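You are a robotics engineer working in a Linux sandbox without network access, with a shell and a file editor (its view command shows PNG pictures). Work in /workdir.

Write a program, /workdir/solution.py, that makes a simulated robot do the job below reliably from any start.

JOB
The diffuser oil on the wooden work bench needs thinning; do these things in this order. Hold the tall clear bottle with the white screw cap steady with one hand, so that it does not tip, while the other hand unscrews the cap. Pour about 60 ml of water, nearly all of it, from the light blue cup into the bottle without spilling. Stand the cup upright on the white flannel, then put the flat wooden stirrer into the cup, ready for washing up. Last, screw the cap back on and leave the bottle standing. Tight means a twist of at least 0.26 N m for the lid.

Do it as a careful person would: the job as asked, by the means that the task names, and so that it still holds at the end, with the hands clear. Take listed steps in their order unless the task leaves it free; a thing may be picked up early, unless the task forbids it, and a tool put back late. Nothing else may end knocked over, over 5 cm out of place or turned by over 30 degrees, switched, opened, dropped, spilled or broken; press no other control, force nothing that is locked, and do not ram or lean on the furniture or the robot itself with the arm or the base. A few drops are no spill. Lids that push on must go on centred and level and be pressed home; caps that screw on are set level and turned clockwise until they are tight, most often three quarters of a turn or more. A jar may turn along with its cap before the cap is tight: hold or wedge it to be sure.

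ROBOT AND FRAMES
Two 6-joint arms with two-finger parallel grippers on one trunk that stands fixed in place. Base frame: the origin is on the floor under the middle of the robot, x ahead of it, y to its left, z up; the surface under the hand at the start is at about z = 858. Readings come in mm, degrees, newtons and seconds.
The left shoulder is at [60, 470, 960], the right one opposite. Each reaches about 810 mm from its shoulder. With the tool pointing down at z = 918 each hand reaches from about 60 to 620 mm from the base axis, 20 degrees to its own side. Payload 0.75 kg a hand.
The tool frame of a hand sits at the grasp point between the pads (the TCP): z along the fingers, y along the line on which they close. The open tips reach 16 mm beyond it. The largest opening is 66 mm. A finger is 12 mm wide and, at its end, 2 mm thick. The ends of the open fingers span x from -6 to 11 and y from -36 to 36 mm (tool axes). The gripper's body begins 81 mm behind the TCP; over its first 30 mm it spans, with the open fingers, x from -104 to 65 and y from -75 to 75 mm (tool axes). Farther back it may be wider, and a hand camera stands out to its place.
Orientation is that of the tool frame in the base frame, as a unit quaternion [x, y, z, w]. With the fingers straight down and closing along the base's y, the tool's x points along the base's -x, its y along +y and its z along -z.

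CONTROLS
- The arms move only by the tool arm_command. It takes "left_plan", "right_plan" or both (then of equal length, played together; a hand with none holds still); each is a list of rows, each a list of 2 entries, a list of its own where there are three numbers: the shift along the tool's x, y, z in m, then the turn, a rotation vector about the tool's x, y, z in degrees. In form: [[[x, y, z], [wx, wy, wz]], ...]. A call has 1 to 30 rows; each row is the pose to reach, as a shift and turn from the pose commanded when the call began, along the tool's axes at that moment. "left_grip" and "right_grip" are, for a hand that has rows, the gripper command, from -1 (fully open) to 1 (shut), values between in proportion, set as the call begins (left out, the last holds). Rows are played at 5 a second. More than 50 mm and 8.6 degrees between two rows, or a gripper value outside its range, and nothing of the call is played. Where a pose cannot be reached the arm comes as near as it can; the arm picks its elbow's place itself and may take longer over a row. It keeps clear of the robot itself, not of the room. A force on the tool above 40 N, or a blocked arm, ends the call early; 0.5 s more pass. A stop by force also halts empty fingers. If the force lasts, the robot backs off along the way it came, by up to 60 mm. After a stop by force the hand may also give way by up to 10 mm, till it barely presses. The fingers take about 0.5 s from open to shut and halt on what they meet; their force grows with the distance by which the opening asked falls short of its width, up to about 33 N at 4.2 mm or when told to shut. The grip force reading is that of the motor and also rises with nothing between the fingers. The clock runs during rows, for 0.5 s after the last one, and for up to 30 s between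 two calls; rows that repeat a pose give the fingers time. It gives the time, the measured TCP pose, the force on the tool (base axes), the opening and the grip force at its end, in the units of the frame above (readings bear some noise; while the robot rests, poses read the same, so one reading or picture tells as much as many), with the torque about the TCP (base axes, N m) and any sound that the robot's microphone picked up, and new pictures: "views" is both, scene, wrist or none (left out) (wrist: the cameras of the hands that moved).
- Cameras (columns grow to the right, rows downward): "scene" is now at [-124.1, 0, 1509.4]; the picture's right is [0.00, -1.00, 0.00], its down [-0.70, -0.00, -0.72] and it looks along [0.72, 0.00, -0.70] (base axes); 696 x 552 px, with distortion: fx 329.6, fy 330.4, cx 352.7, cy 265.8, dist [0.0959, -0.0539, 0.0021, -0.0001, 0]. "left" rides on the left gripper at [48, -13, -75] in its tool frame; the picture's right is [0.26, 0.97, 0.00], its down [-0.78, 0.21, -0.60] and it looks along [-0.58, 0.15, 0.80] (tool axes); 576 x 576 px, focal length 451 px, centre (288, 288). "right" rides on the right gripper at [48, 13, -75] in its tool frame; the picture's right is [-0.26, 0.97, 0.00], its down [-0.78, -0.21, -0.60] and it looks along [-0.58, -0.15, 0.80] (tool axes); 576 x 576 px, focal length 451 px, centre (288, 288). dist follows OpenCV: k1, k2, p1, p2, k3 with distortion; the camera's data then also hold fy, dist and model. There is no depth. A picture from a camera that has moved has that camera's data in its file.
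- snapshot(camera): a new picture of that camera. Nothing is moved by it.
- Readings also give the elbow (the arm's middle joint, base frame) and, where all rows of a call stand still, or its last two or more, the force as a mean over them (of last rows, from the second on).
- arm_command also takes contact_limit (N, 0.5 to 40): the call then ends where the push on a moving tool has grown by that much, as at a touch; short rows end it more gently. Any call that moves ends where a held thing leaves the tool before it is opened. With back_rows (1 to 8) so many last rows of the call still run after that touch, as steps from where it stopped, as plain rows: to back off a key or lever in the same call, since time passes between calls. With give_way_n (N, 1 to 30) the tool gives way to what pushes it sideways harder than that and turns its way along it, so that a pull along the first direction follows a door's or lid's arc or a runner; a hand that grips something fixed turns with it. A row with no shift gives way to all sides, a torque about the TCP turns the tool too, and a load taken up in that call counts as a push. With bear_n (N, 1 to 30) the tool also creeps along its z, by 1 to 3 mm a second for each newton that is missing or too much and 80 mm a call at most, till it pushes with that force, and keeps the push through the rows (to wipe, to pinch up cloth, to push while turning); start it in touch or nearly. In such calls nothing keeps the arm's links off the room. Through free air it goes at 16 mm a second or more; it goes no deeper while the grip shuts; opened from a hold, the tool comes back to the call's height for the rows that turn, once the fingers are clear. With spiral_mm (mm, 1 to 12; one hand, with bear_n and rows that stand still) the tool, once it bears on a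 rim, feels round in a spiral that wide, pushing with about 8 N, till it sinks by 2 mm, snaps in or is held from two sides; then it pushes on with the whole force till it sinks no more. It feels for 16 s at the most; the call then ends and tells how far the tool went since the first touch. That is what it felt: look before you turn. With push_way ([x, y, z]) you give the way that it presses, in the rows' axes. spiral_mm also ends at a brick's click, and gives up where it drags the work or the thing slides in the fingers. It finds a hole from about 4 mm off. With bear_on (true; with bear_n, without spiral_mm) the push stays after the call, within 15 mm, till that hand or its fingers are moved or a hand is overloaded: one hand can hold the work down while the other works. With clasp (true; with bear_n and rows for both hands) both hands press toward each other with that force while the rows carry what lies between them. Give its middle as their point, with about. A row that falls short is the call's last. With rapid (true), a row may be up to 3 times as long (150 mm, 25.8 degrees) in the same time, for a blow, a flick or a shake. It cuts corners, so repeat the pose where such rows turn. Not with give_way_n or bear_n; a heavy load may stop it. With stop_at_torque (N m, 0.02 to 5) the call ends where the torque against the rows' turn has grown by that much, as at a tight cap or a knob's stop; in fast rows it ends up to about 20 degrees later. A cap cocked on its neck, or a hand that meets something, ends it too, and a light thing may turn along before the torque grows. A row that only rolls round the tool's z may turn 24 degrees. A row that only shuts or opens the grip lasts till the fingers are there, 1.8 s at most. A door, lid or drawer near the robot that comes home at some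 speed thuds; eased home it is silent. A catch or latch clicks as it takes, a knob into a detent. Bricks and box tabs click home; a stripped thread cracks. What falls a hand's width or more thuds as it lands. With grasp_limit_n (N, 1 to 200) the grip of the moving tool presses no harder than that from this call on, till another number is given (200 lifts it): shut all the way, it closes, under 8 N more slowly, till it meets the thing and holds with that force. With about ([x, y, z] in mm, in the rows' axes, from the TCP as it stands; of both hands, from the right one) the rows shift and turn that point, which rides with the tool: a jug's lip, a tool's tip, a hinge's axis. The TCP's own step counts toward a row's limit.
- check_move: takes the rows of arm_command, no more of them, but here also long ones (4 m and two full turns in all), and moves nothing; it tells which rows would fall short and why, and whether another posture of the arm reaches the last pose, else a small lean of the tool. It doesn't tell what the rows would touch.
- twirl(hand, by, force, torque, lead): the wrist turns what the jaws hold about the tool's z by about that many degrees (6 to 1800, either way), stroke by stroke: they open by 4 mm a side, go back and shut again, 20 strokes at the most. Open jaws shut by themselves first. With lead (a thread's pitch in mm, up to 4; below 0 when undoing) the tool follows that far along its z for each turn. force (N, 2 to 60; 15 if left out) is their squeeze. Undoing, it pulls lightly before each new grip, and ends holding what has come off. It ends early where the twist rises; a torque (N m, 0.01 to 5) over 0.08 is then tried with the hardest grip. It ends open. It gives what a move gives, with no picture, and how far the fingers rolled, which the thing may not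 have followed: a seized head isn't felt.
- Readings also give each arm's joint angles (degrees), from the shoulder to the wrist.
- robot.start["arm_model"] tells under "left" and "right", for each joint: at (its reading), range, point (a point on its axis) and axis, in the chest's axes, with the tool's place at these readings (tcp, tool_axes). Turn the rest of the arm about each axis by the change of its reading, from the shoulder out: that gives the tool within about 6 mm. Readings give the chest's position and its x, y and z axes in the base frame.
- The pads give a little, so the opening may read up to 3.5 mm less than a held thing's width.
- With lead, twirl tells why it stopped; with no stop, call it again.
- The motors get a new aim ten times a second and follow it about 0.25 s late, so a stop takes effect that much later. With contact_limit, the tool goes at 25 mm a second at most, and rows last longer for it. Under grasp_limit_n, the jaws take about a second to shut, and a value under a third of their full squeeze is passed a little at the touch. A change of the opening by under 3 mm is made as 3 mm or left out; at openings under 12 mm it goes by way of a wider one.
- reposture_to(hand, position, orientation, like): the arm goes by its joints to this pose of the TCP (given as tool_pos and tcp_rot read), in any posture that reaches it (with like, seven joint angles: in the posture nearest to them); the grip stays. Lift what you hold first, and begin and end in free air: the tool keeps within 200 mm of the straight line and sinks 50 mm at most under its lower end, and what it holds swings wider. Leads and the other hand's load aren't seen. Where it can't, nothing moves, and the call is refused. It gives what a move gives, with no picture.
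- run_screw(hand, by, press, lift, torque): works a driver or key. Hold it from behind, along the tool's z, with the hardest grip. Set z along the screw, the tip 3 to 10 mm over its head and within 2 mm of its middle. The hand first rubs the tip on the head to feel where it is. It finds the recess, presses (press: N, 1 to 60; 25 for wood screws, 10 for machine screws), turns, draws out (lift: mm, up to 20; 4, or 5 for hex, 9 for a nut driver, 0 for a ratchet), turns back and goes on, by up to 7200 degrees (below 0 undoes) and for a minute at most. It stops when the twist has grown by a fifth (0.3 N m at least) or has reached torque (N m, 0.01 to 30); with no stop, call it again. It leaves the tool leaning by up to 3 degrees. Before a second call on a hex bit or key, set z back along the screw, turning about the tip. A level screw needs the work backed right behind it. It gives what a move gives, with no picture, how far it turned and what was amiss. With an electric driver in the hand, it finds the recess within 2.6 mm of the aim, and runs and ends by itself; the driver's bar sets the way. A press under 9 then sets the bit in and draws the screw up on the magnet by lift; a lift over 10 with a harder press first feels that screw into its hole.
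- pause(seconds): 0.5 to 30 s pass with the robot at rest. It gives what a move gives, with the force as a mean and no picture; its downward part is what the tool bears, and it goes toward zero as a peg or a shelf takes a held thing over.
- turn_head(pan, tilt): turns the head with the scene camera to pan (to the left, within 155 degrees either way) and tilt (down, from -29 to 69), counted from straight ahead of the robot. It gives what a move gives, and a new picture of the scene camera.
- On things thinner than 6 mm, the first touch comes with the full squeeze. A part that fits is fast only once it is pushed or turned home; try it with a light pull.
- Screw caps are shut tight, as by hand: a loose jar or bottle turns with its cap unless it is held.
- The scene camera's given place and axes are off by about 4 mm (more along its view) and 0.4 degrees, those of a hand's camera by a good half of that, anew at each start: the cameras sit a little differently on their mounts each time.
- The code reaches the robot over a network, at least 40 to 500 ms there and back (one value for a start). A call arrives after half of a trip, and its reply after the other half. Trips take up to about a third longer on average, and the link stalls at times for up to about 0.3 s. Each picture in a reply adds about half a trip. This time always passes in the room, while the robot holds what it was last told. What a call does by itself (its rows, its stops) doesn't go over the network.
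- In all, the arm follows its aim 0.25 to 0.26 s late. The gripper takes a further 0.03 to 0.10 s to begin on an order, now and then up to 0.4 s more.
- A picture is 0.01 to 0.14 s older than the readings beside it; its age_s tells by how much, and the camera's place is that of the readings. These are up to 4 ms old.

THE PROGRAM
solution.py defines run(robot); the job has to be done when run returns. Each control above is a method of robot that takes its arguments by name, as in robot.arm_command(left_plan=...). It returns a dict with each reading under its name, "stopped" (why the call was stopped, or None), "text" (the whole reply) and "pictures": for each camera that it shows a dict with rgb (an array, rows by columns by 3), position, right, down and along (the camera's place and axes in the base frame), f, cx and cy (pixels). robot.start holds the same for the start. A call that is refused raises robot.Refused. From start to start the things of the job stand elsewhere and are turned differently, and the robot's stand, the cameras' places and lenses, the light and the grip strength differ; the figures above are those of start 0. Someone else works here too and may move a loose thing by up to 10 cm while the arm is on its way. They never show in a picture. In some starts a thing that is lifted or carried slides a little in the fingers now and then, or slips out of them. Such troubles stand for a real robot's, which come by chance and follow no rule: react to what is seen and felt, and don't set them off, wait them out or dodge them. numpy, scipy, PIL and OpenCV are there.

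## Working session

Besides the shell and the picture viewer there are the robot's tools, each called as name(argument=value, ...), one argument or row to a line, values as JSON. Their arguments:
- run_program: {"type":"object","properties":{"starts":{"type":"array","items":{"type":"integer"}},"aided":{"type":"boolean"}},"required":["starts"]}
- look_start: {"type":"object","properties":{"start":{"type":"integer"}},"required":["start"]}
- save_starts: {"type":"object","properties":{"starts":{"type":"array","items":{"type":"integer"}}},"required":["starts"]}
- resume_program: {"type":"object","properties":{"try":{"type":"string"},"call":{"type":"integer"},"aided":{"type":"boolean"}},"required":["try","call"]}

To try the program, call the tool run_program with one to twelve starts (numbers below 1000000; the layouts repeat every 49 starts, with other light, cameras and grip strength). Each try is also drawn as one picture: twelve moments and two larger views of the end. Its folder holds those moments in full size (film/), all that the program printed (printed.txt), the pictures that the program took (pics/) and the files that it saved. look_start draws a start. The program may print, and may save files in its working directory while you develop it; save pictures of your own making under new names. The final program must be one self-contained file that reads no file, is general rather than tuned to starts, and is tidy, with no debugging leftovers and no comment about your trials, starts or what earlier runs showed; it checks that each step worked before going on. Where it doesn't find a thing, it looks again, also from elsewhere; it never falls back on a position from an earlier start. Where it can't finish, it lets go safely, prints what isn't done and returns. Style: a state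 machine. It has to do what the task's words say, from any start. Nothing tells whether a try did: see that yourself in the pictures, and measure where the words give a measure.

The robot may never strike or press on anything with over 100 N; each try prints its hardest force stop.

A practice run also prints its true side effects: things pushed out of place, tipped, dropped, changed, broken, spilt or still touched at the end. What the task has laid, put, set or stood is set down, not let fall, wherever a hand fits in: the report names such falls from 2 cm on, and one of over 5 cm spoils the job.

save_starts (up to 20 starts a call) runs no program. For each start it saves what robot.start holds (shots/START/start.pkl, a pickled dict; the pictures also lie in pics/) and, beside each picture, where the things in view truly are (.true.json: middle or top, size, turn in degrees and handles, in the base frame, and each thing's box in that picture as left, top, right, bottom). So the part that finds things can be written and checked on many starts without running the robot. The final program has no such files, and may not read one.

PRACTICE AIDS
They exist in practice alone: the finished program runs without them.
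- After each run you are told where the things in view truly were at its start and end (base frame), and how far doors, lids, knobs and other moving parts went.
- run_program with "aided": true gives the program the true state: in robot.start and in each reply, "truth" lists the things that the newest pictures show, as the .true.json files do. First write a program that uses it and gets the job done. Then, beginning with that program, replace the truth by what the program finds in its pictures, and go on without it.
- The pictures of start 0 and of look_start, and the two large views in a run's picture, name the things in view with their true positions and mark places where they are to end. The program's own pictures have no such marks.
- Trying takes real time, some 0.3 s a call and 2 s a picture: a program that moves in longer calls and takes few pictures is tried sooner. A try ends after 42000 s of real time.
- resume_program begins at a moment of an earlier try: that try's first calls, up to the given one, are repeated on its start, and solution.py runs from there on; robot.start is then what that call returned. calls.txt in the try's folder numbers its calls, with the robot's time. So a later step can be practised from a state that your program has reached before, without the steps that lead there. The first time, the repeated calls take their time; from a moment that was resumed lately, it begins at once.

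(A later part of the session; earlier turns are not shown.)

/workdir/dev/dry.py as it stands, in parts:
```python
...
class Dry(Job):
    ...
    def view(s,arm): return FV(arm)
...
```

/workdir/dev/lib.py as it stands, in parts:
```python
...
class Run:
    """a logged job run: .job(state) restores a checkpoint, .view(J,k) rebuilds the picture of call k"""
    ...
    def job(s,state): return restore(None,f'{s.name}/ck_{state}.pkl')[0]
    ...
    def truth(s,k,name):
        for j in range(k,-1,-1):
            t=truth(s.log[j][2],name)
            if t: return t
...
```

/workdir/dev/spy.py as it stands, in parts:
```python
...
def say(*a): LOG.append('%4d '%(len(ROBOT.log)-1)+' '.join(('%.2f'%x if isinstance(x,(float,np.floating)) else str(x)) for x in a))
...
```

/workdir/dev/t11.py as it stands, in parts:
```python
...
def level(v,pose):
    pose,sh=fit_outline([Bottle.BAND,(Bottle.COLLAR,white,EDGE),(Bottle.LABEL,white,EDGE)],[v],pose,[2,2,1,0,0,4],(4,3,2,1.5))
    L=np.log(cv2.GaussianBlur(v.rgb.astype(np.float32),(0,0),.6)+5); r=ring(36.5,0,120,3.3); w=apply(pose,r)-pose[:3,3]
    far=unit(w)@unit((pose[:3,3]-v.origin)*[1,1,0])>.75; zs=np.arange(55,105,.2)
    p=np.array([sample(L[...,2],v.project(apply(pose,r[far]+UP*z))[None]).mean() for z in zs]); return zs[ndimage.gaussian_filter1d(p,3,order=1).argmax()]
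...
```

```bash
cd /workdir/dev && cat t8.py t11.py t9.py; ./S 031_start7 61 100
```

```text
from lib import *
import re
ims=[]
for name in sys.argv[1:]:
    R=Run(name); J=R.job('pour'); ks=[int(l.split()[0]) for l in open(f'../runs/{name}/say.txt') if 'watch_hold' in l]
    for k in ks:
        v=R.view(J,k); b=R.truth(k,'oil bottle'); c=R.truth(k,'beaker'); m=np.array([*b['centre'][:2],b['foot_top_z'][1]])
        px=v.project(np.array([m,m+UP*30])); d=px[1]-px[0]; s=250/110*np.linalg.norm(m-v.origin)/v.focal[0]
        M=cv2.getRotationMatrix2D(tuple(px[0]),np.degrees(np.arctan2(d[0],-d[1])),s); M[:,2]+=[125,135]-px[0]
        o=cv2.warpAffine(v.rgb,M,(250,250),flags=cv2.INTER_CUBIC); cv2.putText(o,f"{name[9:]} t{c['tilt']} b{b['tilt']}",(3,12),0,.45,(255,255,0),1); ims.append(o)
sheet(ims[0::3]+ims[1::3]+ims[2::3],len(sys.argv)-1)
from lib import *
ims=[]
def level(v,pose):
    pose,sh=fit_outline([Bottle.BAND,(Bottle.COLLAR,white,EDGE),(Bottle.LABEL,white,EDGE)],[v],pose,[2,2,1,0,0,4],(4,3,2,1.5))
    L=np.log(cv2.GaussianBlur(v.rgb.astype(np.float32),(0,0),.6)+5); r=ring(36.5,0,120,3.3); w=apply(pose,r)-pose[:3,3]
    far=unit(w)@unit((pose[:3,3]-v.origin)*[1,1,0])>.75; zs=np.arange(55,105,.2)
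    p=np.array([sample(L[...,2],v.project(apply(pose,r[far]+UP*z))[None]).mean() for z in zs]); return zs[ndimage.gaussian_filter1d(p,3,order=1).argmax()]
for s in (2,4,6,8,10,17):
    name=f'028_start{s}'; R=Run(name); J=R.job('stand_cup'); ks=[int(l.split()[0]) for l in open(f'../runs/{name}/say.txt') if 'watch_hold' in l]
    z=np.array([level(R.view(J,k),J.bottle.pose) for k in ks]); print(name,'%.1f'%z[0],z-z[0])
R=Run('029_start2'); J=Run('028_start2').job('stand_cup'); ks=[k for k,l in enumerate(R.log) if l[0]=='snapshot'][:-2]
z=np.array([level(R.view(J,k),J.bottle.pose) for k in ks]); print('%.1f'%z[0],[(R.truth(k,'beaker')['tilt'],round(float(x-z[0]),1)) for k,x in zip(ks,z)])
from lib import *
ims=[];B=[]
for name in sys.argv[1:]:
    R=Run(name); J=R.job('pour'); k0=[int(l.split()[0]) for l in open(f'../runs/{name}/say.txt') if '== stand_cup' in l][0]
    g=level_grid(J.bottle.place-125,J.bottle.place+125,J.bench.z,1.)[:250,:250]; V=[]
    for k in range(k0,len(R.log)):
        if R.log[k][0] in('snapshot','turn_head'): V.append(R.view(J,k))
    def top(V):
        S=[];W=[]
        for v in V:
            im=v.rgb.astype(np.float32)*v.carrier.gains; im[np.isnan(v.without(v.tints[0].copy(),J.bottle.spheres*[1,1,1,.85]))]=np.nan
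            S.append(sample(im,v.project(g)))
        return np.nan_to_num(np.nanmedian(S,0)).clip(0,255).astype(np.uint8)[::-1,::-1]
    B.append(top(J.views)); ims.append(top(V))
sheet(B+ims,len(ims))
-- 031_start7
 61 == pour 355s
 63 check_hold held cap [-0.1 -0.1 0.3 0.2 -0.6 -0. ] 0.83
 66 touch [-0.1 1.1 -0.5] [5.6, 10.7, -9.2]
 68 let_go left [440. 360. 864.1]
 73 locate cup [537.4 415.8 864.3] 0.96 [-0. 0.6 0.2]
 75 fit_near held cup [-0.2 0.9 1.3 0. -0. -0. ] 0.78
 77 fit_near held cup [ 0.7 -0.5 -0.4 0. -0. 0. ] 0.72
 79 shut left cup 57.50 [-1.9 0.2 0. -0.1 -0. 0.2]
 81 check_hold held cup [ 1.2 0.1 -1.1 0.8 -2. 0.1] 0.80
 88 locate bottle [465.1 50.6 862.5] 0.69 [-0.7 1.5 0.3]
 88 sight_up fit [-0.1 -0.1 0.1 -0. -0. 0. ] 0.88 
 89 check_hold held cup [-0.4 -0.1 0. -0. 0.6 0.1] 0.93
 89 sight_up held cup [-1. -0.4 1. -1.4 0.1 -0.1] 0.91
 91 watch_hold held cup [-0.3 0. 1. -0.1 0.7 -0. ] 0.93
 93 watch_hold held cup [ 0.2 -0. 0.1 -0. 0.1 -0. ] 0.83
 95 watch_hold held cup [ 0.3 -0. -0.5 -0. 0.2 -0. ] 0.67
 98 watch_hold held cup [ 0.7 -0. -0.1 0. -0.4 0. ] 0.60
 100 == stand_cup 2561s
```

```bash
cd /workdir/dev && sed -i 's/sheet(ims\[0::3\]+ims\[1::3\]+ims\[2::3\]/sheet(ims[1::4]+ims[2::4]+ims[3::4]/' t8.py && python3 t8.py 031_start7 031_start9 031_start10 031_start4 031_start16 031_start37 && python3 - <<'E'
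s=open('/workdir/dev/t11.py').read()
s=s[:s.index("for s in (2")]+'''for name in sys.argv[1:]:
    R=Run(name); J=R.job('stand_cup'); ks=[int(l.split()[0]) for l in open(f'../runs/{name}/say.txt') if 'watch_hold' in l]
    z=np.array([level(R.view(J,k),J.bottle.pose) for k in ks]); print(name,'%.1f'%z[0],((z-z[0])*5).round()[1:],[(R.truth(k,'beaker') or {}).get('tilt') for k in ks])
'''
open('/workdir/dev/t11.py','w').write(s)
E
python3 t11.py 031_start{7,9,10,4,16,37,8,17,19}
```

```text
031_start7 65.6 [ 1. 32. 63.] [54, 66, 75, 82]
031_start9 65.2 [ 3. 27. 62.] [54, 66, 75, 81]
031_start10 65.2 [19. 15. 59.] [54, 67, 76, 82]
031_start4 66.8 [-2. 37. 58.] [53, 65, 74, 80]
031_start16 65.8 [14. 21. 63.] [54, 66, 75, 81]
031_start37 64.0 [10. 43. 65.] [54, 66, 75, 82]
031_start8 64.8 [19. 25. 59.] [54, 66, 75, 81]
031_start17 65.8 [17. 31. 61.] [54, 66, 75, 81]
031_start19 65.0 [ 2. 18. 62.] [54, 66, 75, 81]
```

View /workdir/m.png

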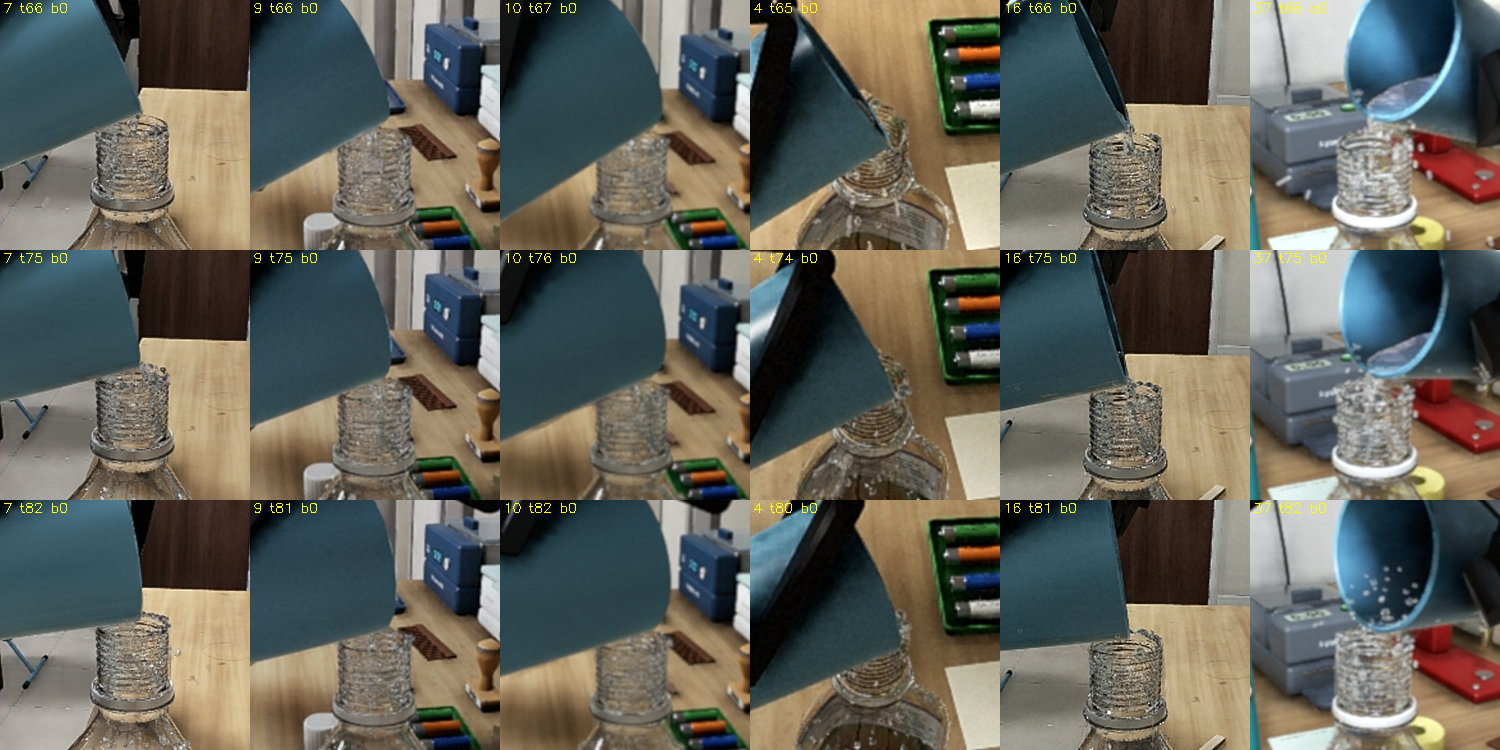

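```bash
cd /workdir/dev; wc -l *.py; cat a_kin.py b_cam.py
```

```text
   211 a_kin.py
   186 b_cam.py
   312 c_see.py
   158 d_move.py
    75 design.py
    35 devlog.py
    66 dry.py
   186 e_plan.py
    11 ed.py
    50 exp1.py
    23 exp10.py
     5 exp11.py
     2 exp12.py
     6 exp13.py
    17 exp14.py
    38 exp15.py
    50 exp2.py
    11 exp3.py
    25 exp4.py
    18 exp5.py
    24 exp6.py
    18 exp7.py
    26 exp8.py
    17 exp9.py
   277 f_hand.py
    31 fit1.py
    25 fit2.py
    24 fits.py
    30 fr.py
   373 g_job.py
    59 kin.py
    79 lib.py
    23 main.py
    14 mkworlds.py
    12 mont.py
    90 sfm.py
    16 slide.py
    36 spy.py
     7 t.py
    10 t10.py
    10 t11.py
    33 t12.py
    17 t13.py
    11 t2.py
    22 t3.py
    11 t4.py
    20 t5.py
    24 t6.py
    19 t7.py
    11 t8.py
    15 t9.py
    18 test1.py
    23 test_cal.py
    17 top.py
     7 tr.py
  2934 total
import collections
import contextlib
import functools
import heapq
import itertools

import cv2
import numpy as np
from scipy import ndimage
from scipy.sparse.csgraph import dijkstra
from scipy.spatial.distance import cdist
from scipy.spatial.transform import Rotation as Rot

# ---------------------------------------------------------------- kinematics

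HANDS = ("left", "right")
UP = np.array([0.0, 0.0, 1.0])
UPPER_ARM, FOREARM, HAND_LENGTH = 305.9, 300.0, 199.7
ELBOW_SET = np.radians(11.25)
JOINT_LOW = np.radians([-120, -98, 39, -170, 6, -172])
JOINT_HIGH = np.radians([120, 68, 160, 170, 124, 172])
READY = np.radians([0, -22, 82, 0, 112, 0])


class Trouble(Exception):
    """A step has not worked."""


class Cramped(Trouble):
    """There is no room for a step with the things standing as they do."""


def unit(v):
    return v / np.linalg.norm(v, axis=-1, keepdims=True)


def ramp(x, low, high):
    return np.clip((x - low) / (high - low), 0, 1)


def rot_x(a):
    c, s = np.cos(a), np.sin(a)
    return np.array([[1, 0, 0], [0, c, -s], [0, s, c]])


def rot_y(a):
    c, s = np.cos(a), np.sin(a)
    return np.array([[c, 0, s], [0, 1, 0], [-s, 0, c]])


def rot_z(a):
    c, s = np.cos(a), np.sin(a)
    return np.array([[c, -s, 0], [s, c, 0], [0, 0, 1]])


def righting(axis):
    """The least rotation that makes an axis point up."""
    return rot_z(np.pi) @ cv2.Rodrigues(np.pi * unit(axis + UP))[0]


def frame(position=(0, 0, 0), rotation=np.eye(3)):
    pose = np.eye(4)
    pose[:3, :3], pose[:3, 3] = rotation, position
    return pose


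def apply(pose, points):
    return np.asarray(points, float) @ pose[:3, :3].T + pose[:3, 3]


def nudged(pose, values):
    """A pose shifted (mm) and turned (degrees) in its own axes."""
    return pose @ frame(values[:3], cv2.Rodrigues(np.radians(values[3:]))[0])


def turned(pose, degrees):
    return pose @ frame(rotation=rot_z(np.radians(degrees)))


def raised(pose, height):
    return frame(UP * height) @ pose


def backed(pose, distance):
    return pose @ frame((0, 0, -distance))


def tool_axes(heading, pitch, roll=0.0):
    """Fingers along a heading, pitched below the level and rolled (all in degrees)."""
    return rot_z(np.radians(heading)) @ rot_y(np.radians(90 + pitch)) @ rot_z(np.radians(roll))


def gap_between(a, b):
    """Distance (mm) and angle (degrees) between two poses."""
    cosine = (np.trace(a[:3, :3].T @ b[:3, :3]) - 1) / 2
    return np.linalg.norm(a[:3, 3] - b[:3, 3]), np.degrees(np.arccos(np.clip(cosine, -1, 1)))


class Arm:
    """One arm. `error` holds its joint zeros, its base shift and its camera's shift and turn.

    `thing` is what it carries, and `hold` the tool's pose in that thing's frame.
    While it works on something, `entry` is the pose in free air from which it came in.
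    """

    ERROR_SPREAD = np.r_[[1.2] * 3, [4.0] * 3, [8.0] * 3, [2.0] * 3, [0.25] * 3]

    def __init__(self, name, start):
        self.name = name
        self.side = 1.0 if name == "left" else -1.0
        self.shoulder = np.add(start["chest position"], start["arm_model"][name]["point"][1])
        self.error = np.zeros(15)
        self.note(start)
        self.aim = self.read.copy()
        self.goal = self.read.copy()
        self.way = np.zeros(6)
        self.trim = np.zeros(6)
        self.thing = self.hold = self.entry = self.other = None
        self.mount = np.linalg.inv(self.chain(self.read)[0]) @ camera_pose(start["pictures"][name])

    def note(self, reply):
        """Takes the readings. The joint angles are rounded, so the finer tool position refines them."""
        q = np.radians(np.delete(reply[self.name + "_joint angles"], 2))
        pose, axes, points = self.chain(q)
        levers = np.cross(axes, pose[:3, 3] - points)
        self.read = q + levers @ np.linalg.solve(levers.T @ levers + 1e4 * np.eye(3),
                                                 reply[self.name + "_tool_pos"] - pose[:3, 3])
        self.opening = reply[self.name + "_grip_width"]

    @property
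    def zero(self):
        return np.radians(self.error[:6])

    @property
    def joints(self):
        return self.read + self.zero

    @property
    def pose(self):
        return self.forward(self.joints)

    @property
    def load_pose(self):
        return self.pose @ np.linalg.inv(self.hold)

    def chain(self, q):
        """Tool pose, joint axes and points on these axes, for the nominal arm."""
        turn = -self.side
        waist = rot_z(turn * q[0])
        elbow = self.shoulder + (waist @ rot_y(q[1] + ELBOW_SET))[:, 2] * UPPER_ARM
        forearm = waist @ rot_y(q[1] + q[2]) @ rot_z(turn * q[3])
        wrist = elbow + forearm[:, 2] * FOREARM
        tool = forearm @ rot_y(q[4]) @ rot_z(turn * q[5])
        axes = [turn * UP, waist[:, 1], waist[:, 1], turn * forearm[:, 2], forearm[:, 1], turn * tool[:, 2]]
        points = [self.shoulder, self.shoulder, elbow, wrist, wrist, wrist]
        return frame(wrist + tool[:, 2] * HAND_LENGTH, tool), np.array(axes), np.array(points)

    def forward(self, q):
        return frame(self.error[6:9]) @ self.chain(q)[0]

    def eye(self):
        """The camera's pose in the tool frame."""
        turn = Rot.from_rotvec(self.error[12:], degrees=True).as_matrix()
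        return frame(self.mount[:3, 3] + self.error[9:12], turn @ self.mount[:3, :3])

    def posture(self, pose):
        """The joint angles that reach a pose, or None."""
        turn = -self.side
        wrist = pose[:3, 3] - pose[:3, 2] * HAND_LENGTH - self.shoulder - self.error[6:9]
        cosine = (wrist @ wrist - UPPER_ARM ** 2 - FOREARM ** 2) / (2 * UPPER_ARM * FOREARM)
        if abs(cosine) >= 1:
            return None
        bend = np.arccos(cosine)
        heading = np.arctan2(wrist[1], wrist[0])
        lean = (np.arctan2(np.hypot(wrist[0], wrist[1]), wrist[2])
                - np.arctan2(FOREARM * np.sin(bend), UPPER_ARM + FOREARM * cosine))
        m = (rot_z(heading) @ rot_y(lean + bend)).T @ pose[:3, :3]
        q = np.array([turn * heading, lean - ELBOW_SET, bend + ELBOW_SET, turn * np.arctan2(m[1, 2], m[0, 2]),
                      np.arctan2(np.hypot(m[0, 2], m[1, 2]), m[2, 2]), turn * np.arctan2(m[2, 1], -m[2, 0])])
        return q if (q > JOINT_LOW).all() and (q < JOINT_HIGH).all() else None

    def follow(self, poses, q):
        """The joint path from q through the poses along straight lines, or None."""
        path, here = [q], self.forward(q)
        for pose in poses:
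            distance, angle = gap_between(here, pose)
            steps = int(max(distance / 15, angle / 6)) + 1
            spin = cv2.Rodrigues(here[:3, :3].T @ pose[:3, :3])[0]
            for u in np.arange(1, steps + 1) / steps:
                q = self.posture(frame(here[:3, 3] * (1 - u) + pose[:3, 3] * u,
                                       here[:3, :3] @ cv2.Rodrigues(spin * u)[0]))
                if q is None or np.abs(q - path[-1]).max() > 0.6:
                    return None
                path.append(q)
            here = pose
        return path

    def trail(self, q, way):
        """How far weight and friction keep the joints off their command, after moving in the given ways."""
        pose, axes, points = self.chain(q)
        masses = np.array([0.8, 0.7, 0.9, self.thing.mass if self.thing else 0.0])
        places = np.array([(points[1] + points[2]) / 2, (points[2] + points[3]) / 2,
                           apply(pose, (-10, 0, -120)), pose[:3, 3]])
        levers = places[None] - points[:, None]
        borne = np.arange(6)[:, None] <= np.array([1, 2, 5, 5])
        torque = (borne * (levers[..., 0] * axes[:, 1:2] - levers[..., 1] * axes[:, :1])) @ masses * 9.81e-3
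        sag = np.array([0, 0.2, 0, 0, 0, 0]) + np.array([0, 0.18, 0.12, 0.5, 0.2, 0]) * torque
        friction = np.array([0.19, 0.42, 0.19, 0.21, 0.27, 0.23]) + np.array([0, 0.11, 0.07, 0, 0, 0]) * np.abs(torque)
        return np.radians(sag - friction * way)


# ---------------------------------------------------------------- cameras and their calibration

def camera_pose(picture):
    u, _, vt = np.linalg.svd(np.column_stack([picture["right"], picture["down"], picture["along"]]))
    return frame(picture["position"], u @ vt)


FINGER = np.array([[-6.5, 0, 16.5], [6.5, 0, 16.5], [-6.5, 3, 16.5], [6.5, 3, 16.5], [-14, 19, -20], [18, 19, -20],
                   [-24, 0, -50], [26, 0, -48], [-24, 30, -50], [28, 30, -48]])


class Head:
    """The scene camera. `error` holds its shift and turn on the mount."""

    ERROR_SPREAD = np.r_[3.0, 3.0, 5.0, [0.3] * 3]

    def __init__(self):
        self.error = np.zeros(6)


class View:
    """A picture together with the place of its camera."""

    def __init__(self, picture, carrier):
        self.rgb = np.ascontiguousarray(picture["rgb"], np.uint8)
        self.focal = np.array([picture["f"], picture.get("fy", picture["f"])], float)
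        self.centre = np.array([picture["cx"], picture["cy"]], float) - 0.5
        self.dist = np.array(picture.get("dist", np.zeros(5)), float)
        self.carrier = carrier
        self.on_hand = isinstance(carrier, Arm)
        self.read = carrier.read.copy() if self.on_hand else camera_pose(picture)
        self.opening = carrier.opening if self.on_hand else None
        self.place()

    def place(self):
        error = self.carrier.error
        if self.on_hand:
            self.tool = self.carrier.forward(self.read + self.carrier.zero)
            self.pose = self.tool @ self.carrier.eye()
        else:
            self.pose = nudged(self.read, error)
        self.origin = self.pose[:3, 3]

    def project(self, points):
        """Pixels of points; those outside the lens's field land far off the picture."""
        local = (points - self.origin) @ self.pose[:3, :3]
        depth = np.maximum(local[..., 2], 1e-3)
        x, y = np.clip(local[..., 0] / depth, -9, 9), np.clip(local[..., 1] / depth, -9, 9)
        k1, k2, p1, p2, k3 = self.dist
        r2 = np.minimum(x * x + y * y, 2.0)
        radial = 1 + r2 * (k1 + r2 * (k2 + r2 * k3))
        bent = np.stack([x * radial + 2 * p1 * x * y + p2 * (r2 + 2 * x * x),
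                         y * radial + 2 * p2 * x * y + p1 * (r2 + 2 * y * y)], -1)
        return bent * self.focal + self.centre

    def local_rays(self, pixels):
        scaled = ((np.asarray(pixels, float) - self.centre) / self.focal).reshape(-1, 1, 2)
        flat = cv2.undistortPoints(scaled, np.eye(3), self.dist).reshape(-1, 2)
        return unit(np.c_[flat, np.ones(len(flat))])

    def sees(self, points):
        pixels = self.project(points)
        return ((pixels > 0) & (pixels < self.rgb.shape[1::-1])).all(-1)

    def without(self, image, spheres):
        """The image with NaN wherever it shows the spheres."""
        corners = box(*[(-0.85, 0.85)] * 3)
        for pixels in self.project(spheres[:, None, :3] + (spheres[:, None, 3:] + 3) * corners):
            if np.abs(pixels).max() < 2000:
                cv2.fillConvexPoly(image, cv2.convexHull(pixels.astype(np.int32)), np.nan)
        return image

    def black(self):
        """The large black areas, which are the robot."""
        soft = cv2.GaussianBlur(self.rgb.astype(np.float32), (0, 0), 1.5)
        dark = ((soft.max(2) < 41) & (soft[..., 1:].mean(2) < 1.3 * soft[..., 0] + 3)).astype(np.uint8)
        return cv2.morphologyEx(dark, cv2.MORPH_OPEN, np.ones((15, 15)))

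    def tints(self):
        """Balanced brightness, and the logarithms of red and of blue over green; NaN on the robot."""
        hidden = self.black.copy()
        for side in (1, -1) if self.on_hand else ():
            corners = self.project(apply(self.tool, (FINGER + [0, self.opening / 2, 0]) * [1, side, 1]))
            cv2.fillConvexPoly(hidden, cv2.convexHull(corners.astype(np.int32)), 1)
        rgb = cv2.GaussianBlur(self.rgb.astype(np.float32), (0, 0), 0.6) * self.carrier.gains + 6
        rgb[cv2.dilate(hidden, np.ones((5, 5))) > 0] = np.nan
        return rgb[..., 1], np.log(rgb[..., 0] / rgb[..., 1]), np.log(rgb[..., 2] / rgb[..., 1])


def find_features(view):
    """Rays (camera axes) and descriptors of a picture's SIFT points, leaving out the black robot."""
    robot = cv2.dilate(view.black, np.ones((15, 15)))
    sift = cv2.SIFT_create(nfeatures=2500, contrastThreshold=0.012, enable_precise_upscale=True)
    points, marks = sift.detectAndCompute(cv2.cvtColor(view.rgb, cv2.COLOR_RGB2GRAY), 1 - robot)
    if len(points) < 10:
        return None
    return view.local_rays([p.pt for p in points]), np.sqrt(marks / marks.sum(1, keepdims=True))


def match_views(views):
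    """Matched features of all pairs of views: the two views' numbers and the two rays."""
    features = [find_features(view) for view in views]
    numbers, rays = [np.zeros((0, 2), int)], [np.zeros((0, 2, 3))]
    for i, j in itertools.combinations([k for k, f in enumerate(features) if f], 2):
        if np.linalg.norm(views[i].origin - views[j].origin) < 30:
            continue
        likeness = features[i][1] @ features[j][1].T
        own, mate = np.arange(len(likeness)), likeness.argmax(1)
        best, mutual = likeness[own, mate], likeness.argmax(0)[mate] == own
        likeness[own, mate] = 0
        clear = mutual & (1 - best < 0.66 * (1 - likeness.max(1)))
        if clear.sum() < 14:
            continue
        a, b = features[i][0][own[clear]], features[j][0][mate[clear]]
        _, agree = cv2.findEssentialMat(a[:, :2] / a[:, 2:], b[:, :2] / b[:, 2:], np.eye(3),
                                        cv2.USAC_FAST, 0.995, 0.005, 400)
        if agree is not None and agree.sum() >= 13:
            agree = agree.ravel() > 0
            numbers.append(np.tile([i, j], (agree.sum(), 1)))
            rays.append(np.stack([a[agree], b[agree]], 1))
    return np.concatenate(numbers), np.concatenate(rays)


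def calibrate(views, carriers):
    """Fits the errors of arms and head so that matched rays meet. Returns the points where they do."""
    numbers, rays = match_views(views)
    if len(numbers) < 600:
        raise Trouble("too few features to calibrate the arms")
    spread = np.concatenate([c.ERROR_SPREAD for c in carriers])
    firsts = np.cumsum([0] + [len(c.error) for c in carriers])
    shared, count = len(spread), len(views)
    jitter = np.concatenate([[0.4] * 3 + [0.06] * 3] * count)
    prior = 1 / np.r_[spread, jitter] ** 2
    state = np.zeros(len(prior))

    def place_all(values):
        for carrier, first in zip(carriers, firsts):
            carrier.error = values[first:first + len(carrier.error)].copy()
        for view in views:
            view.place()
        return np.array([v.origin for v in views]), np.array([v.pose[:3, :3] for v in views])

    for scale in np.repeat([60, 20, 8, 3, 1.2, 0.7], 2) / 450:
        origins, axes = place_all(state)
        gain = np.zeros((count, 6, shared))
        for k in range(shared):
            moved, swung = place_all(state + 0.01 * (np.arange(len(state)) == k))
            spin = Rot.from_matrix(swung @ axes.transpose(0, 2, 1)).as_rotvec(degrees=True)
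            gain[:, :, k] = np.c_[moved - origins, spin] / 0.01
        gain = np.c_[gain.reshape(-1, shared), np.eye(6 * count)]
        own = state[shared:].reshape(-1, 6)
        origins, axes = origins + own[:, :3], Rot.from_rotvec(own[:, 3:], degrees=True).as_matrix() @ axes

        ends, ways = origins[numbers], np.einsum("nkij,nkj->nki", axes[numbers], rays)
        miss = ray_miss(ends, ways)
        slope = np.zeros((len(miss), 2, 6))
        for end, k in itertools.product(range(2), range(3)):
            nudge = np.zeros((2, 3))
            nudge[end, k] = 1e-3
            slope[:, end, k] = (ray_miss(ends + nudge, ways) - miss) / 1e-3
            slope[:, end, k + 3] = (ray_miss(ends, ways + np.cross(np.radians(nudge), ways)) - miss) / 1e-3
        slope[:, 1, :3] = -slope[:, 0, :3]
        weight = 1 / (1 + (miss / scale) ** 2) * (450 / 1.0) ** 2
        columns, slope = (numbers[:, :, None] * 6 + np.arange(6)).reshape(-1, 12), slope.reshape(-1, 12)
        normal, pull = np.zeros((6 * count, 6 * count)), np.zeros(6 * count)
        np.add.at(normal, (columns[:, :, None], columns[:, None]), np.einsum("n,ni,nj->nij", weight, slope, slope))
        np.add.at(pull, columns, (weight * miss)[:, None] * slope)
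        state -= np.linalg.solve(gain.T @ normal @ gain + np.diag(prior), gain.T @ pull + prior * state)
    place_all(state)
    good = np.abs(miss) < 1 / 450
    if good.mean() < 0.5:
        raise Trouble("the arms' calibration does not fit the pictures")
    good &= np.sum(ways[:, 0] * ways[:, 1], 1) < np.cos(np.radians(12))
    across = np.eye(3) - ways[good, :, :, None] * ways[good, :, None, :]
    return np.linalg.solve(across.sum(1), (across @ ends[good, :, :, None]).sum(1))[..., 0]


def ray_miss(ends, ways):
    """The angle by which each pair of rays fails to meet."""
    base = ends[:, 1] - ends[:, 0] + 1e-6
    a, b = np.cross(base, ways[:, 0]), np.cross(base, ways[:, 1])
    return np.sum(a * ways[:, 1], 1) / np.sqrt(np.sum(a * a + b * b, 1))
```

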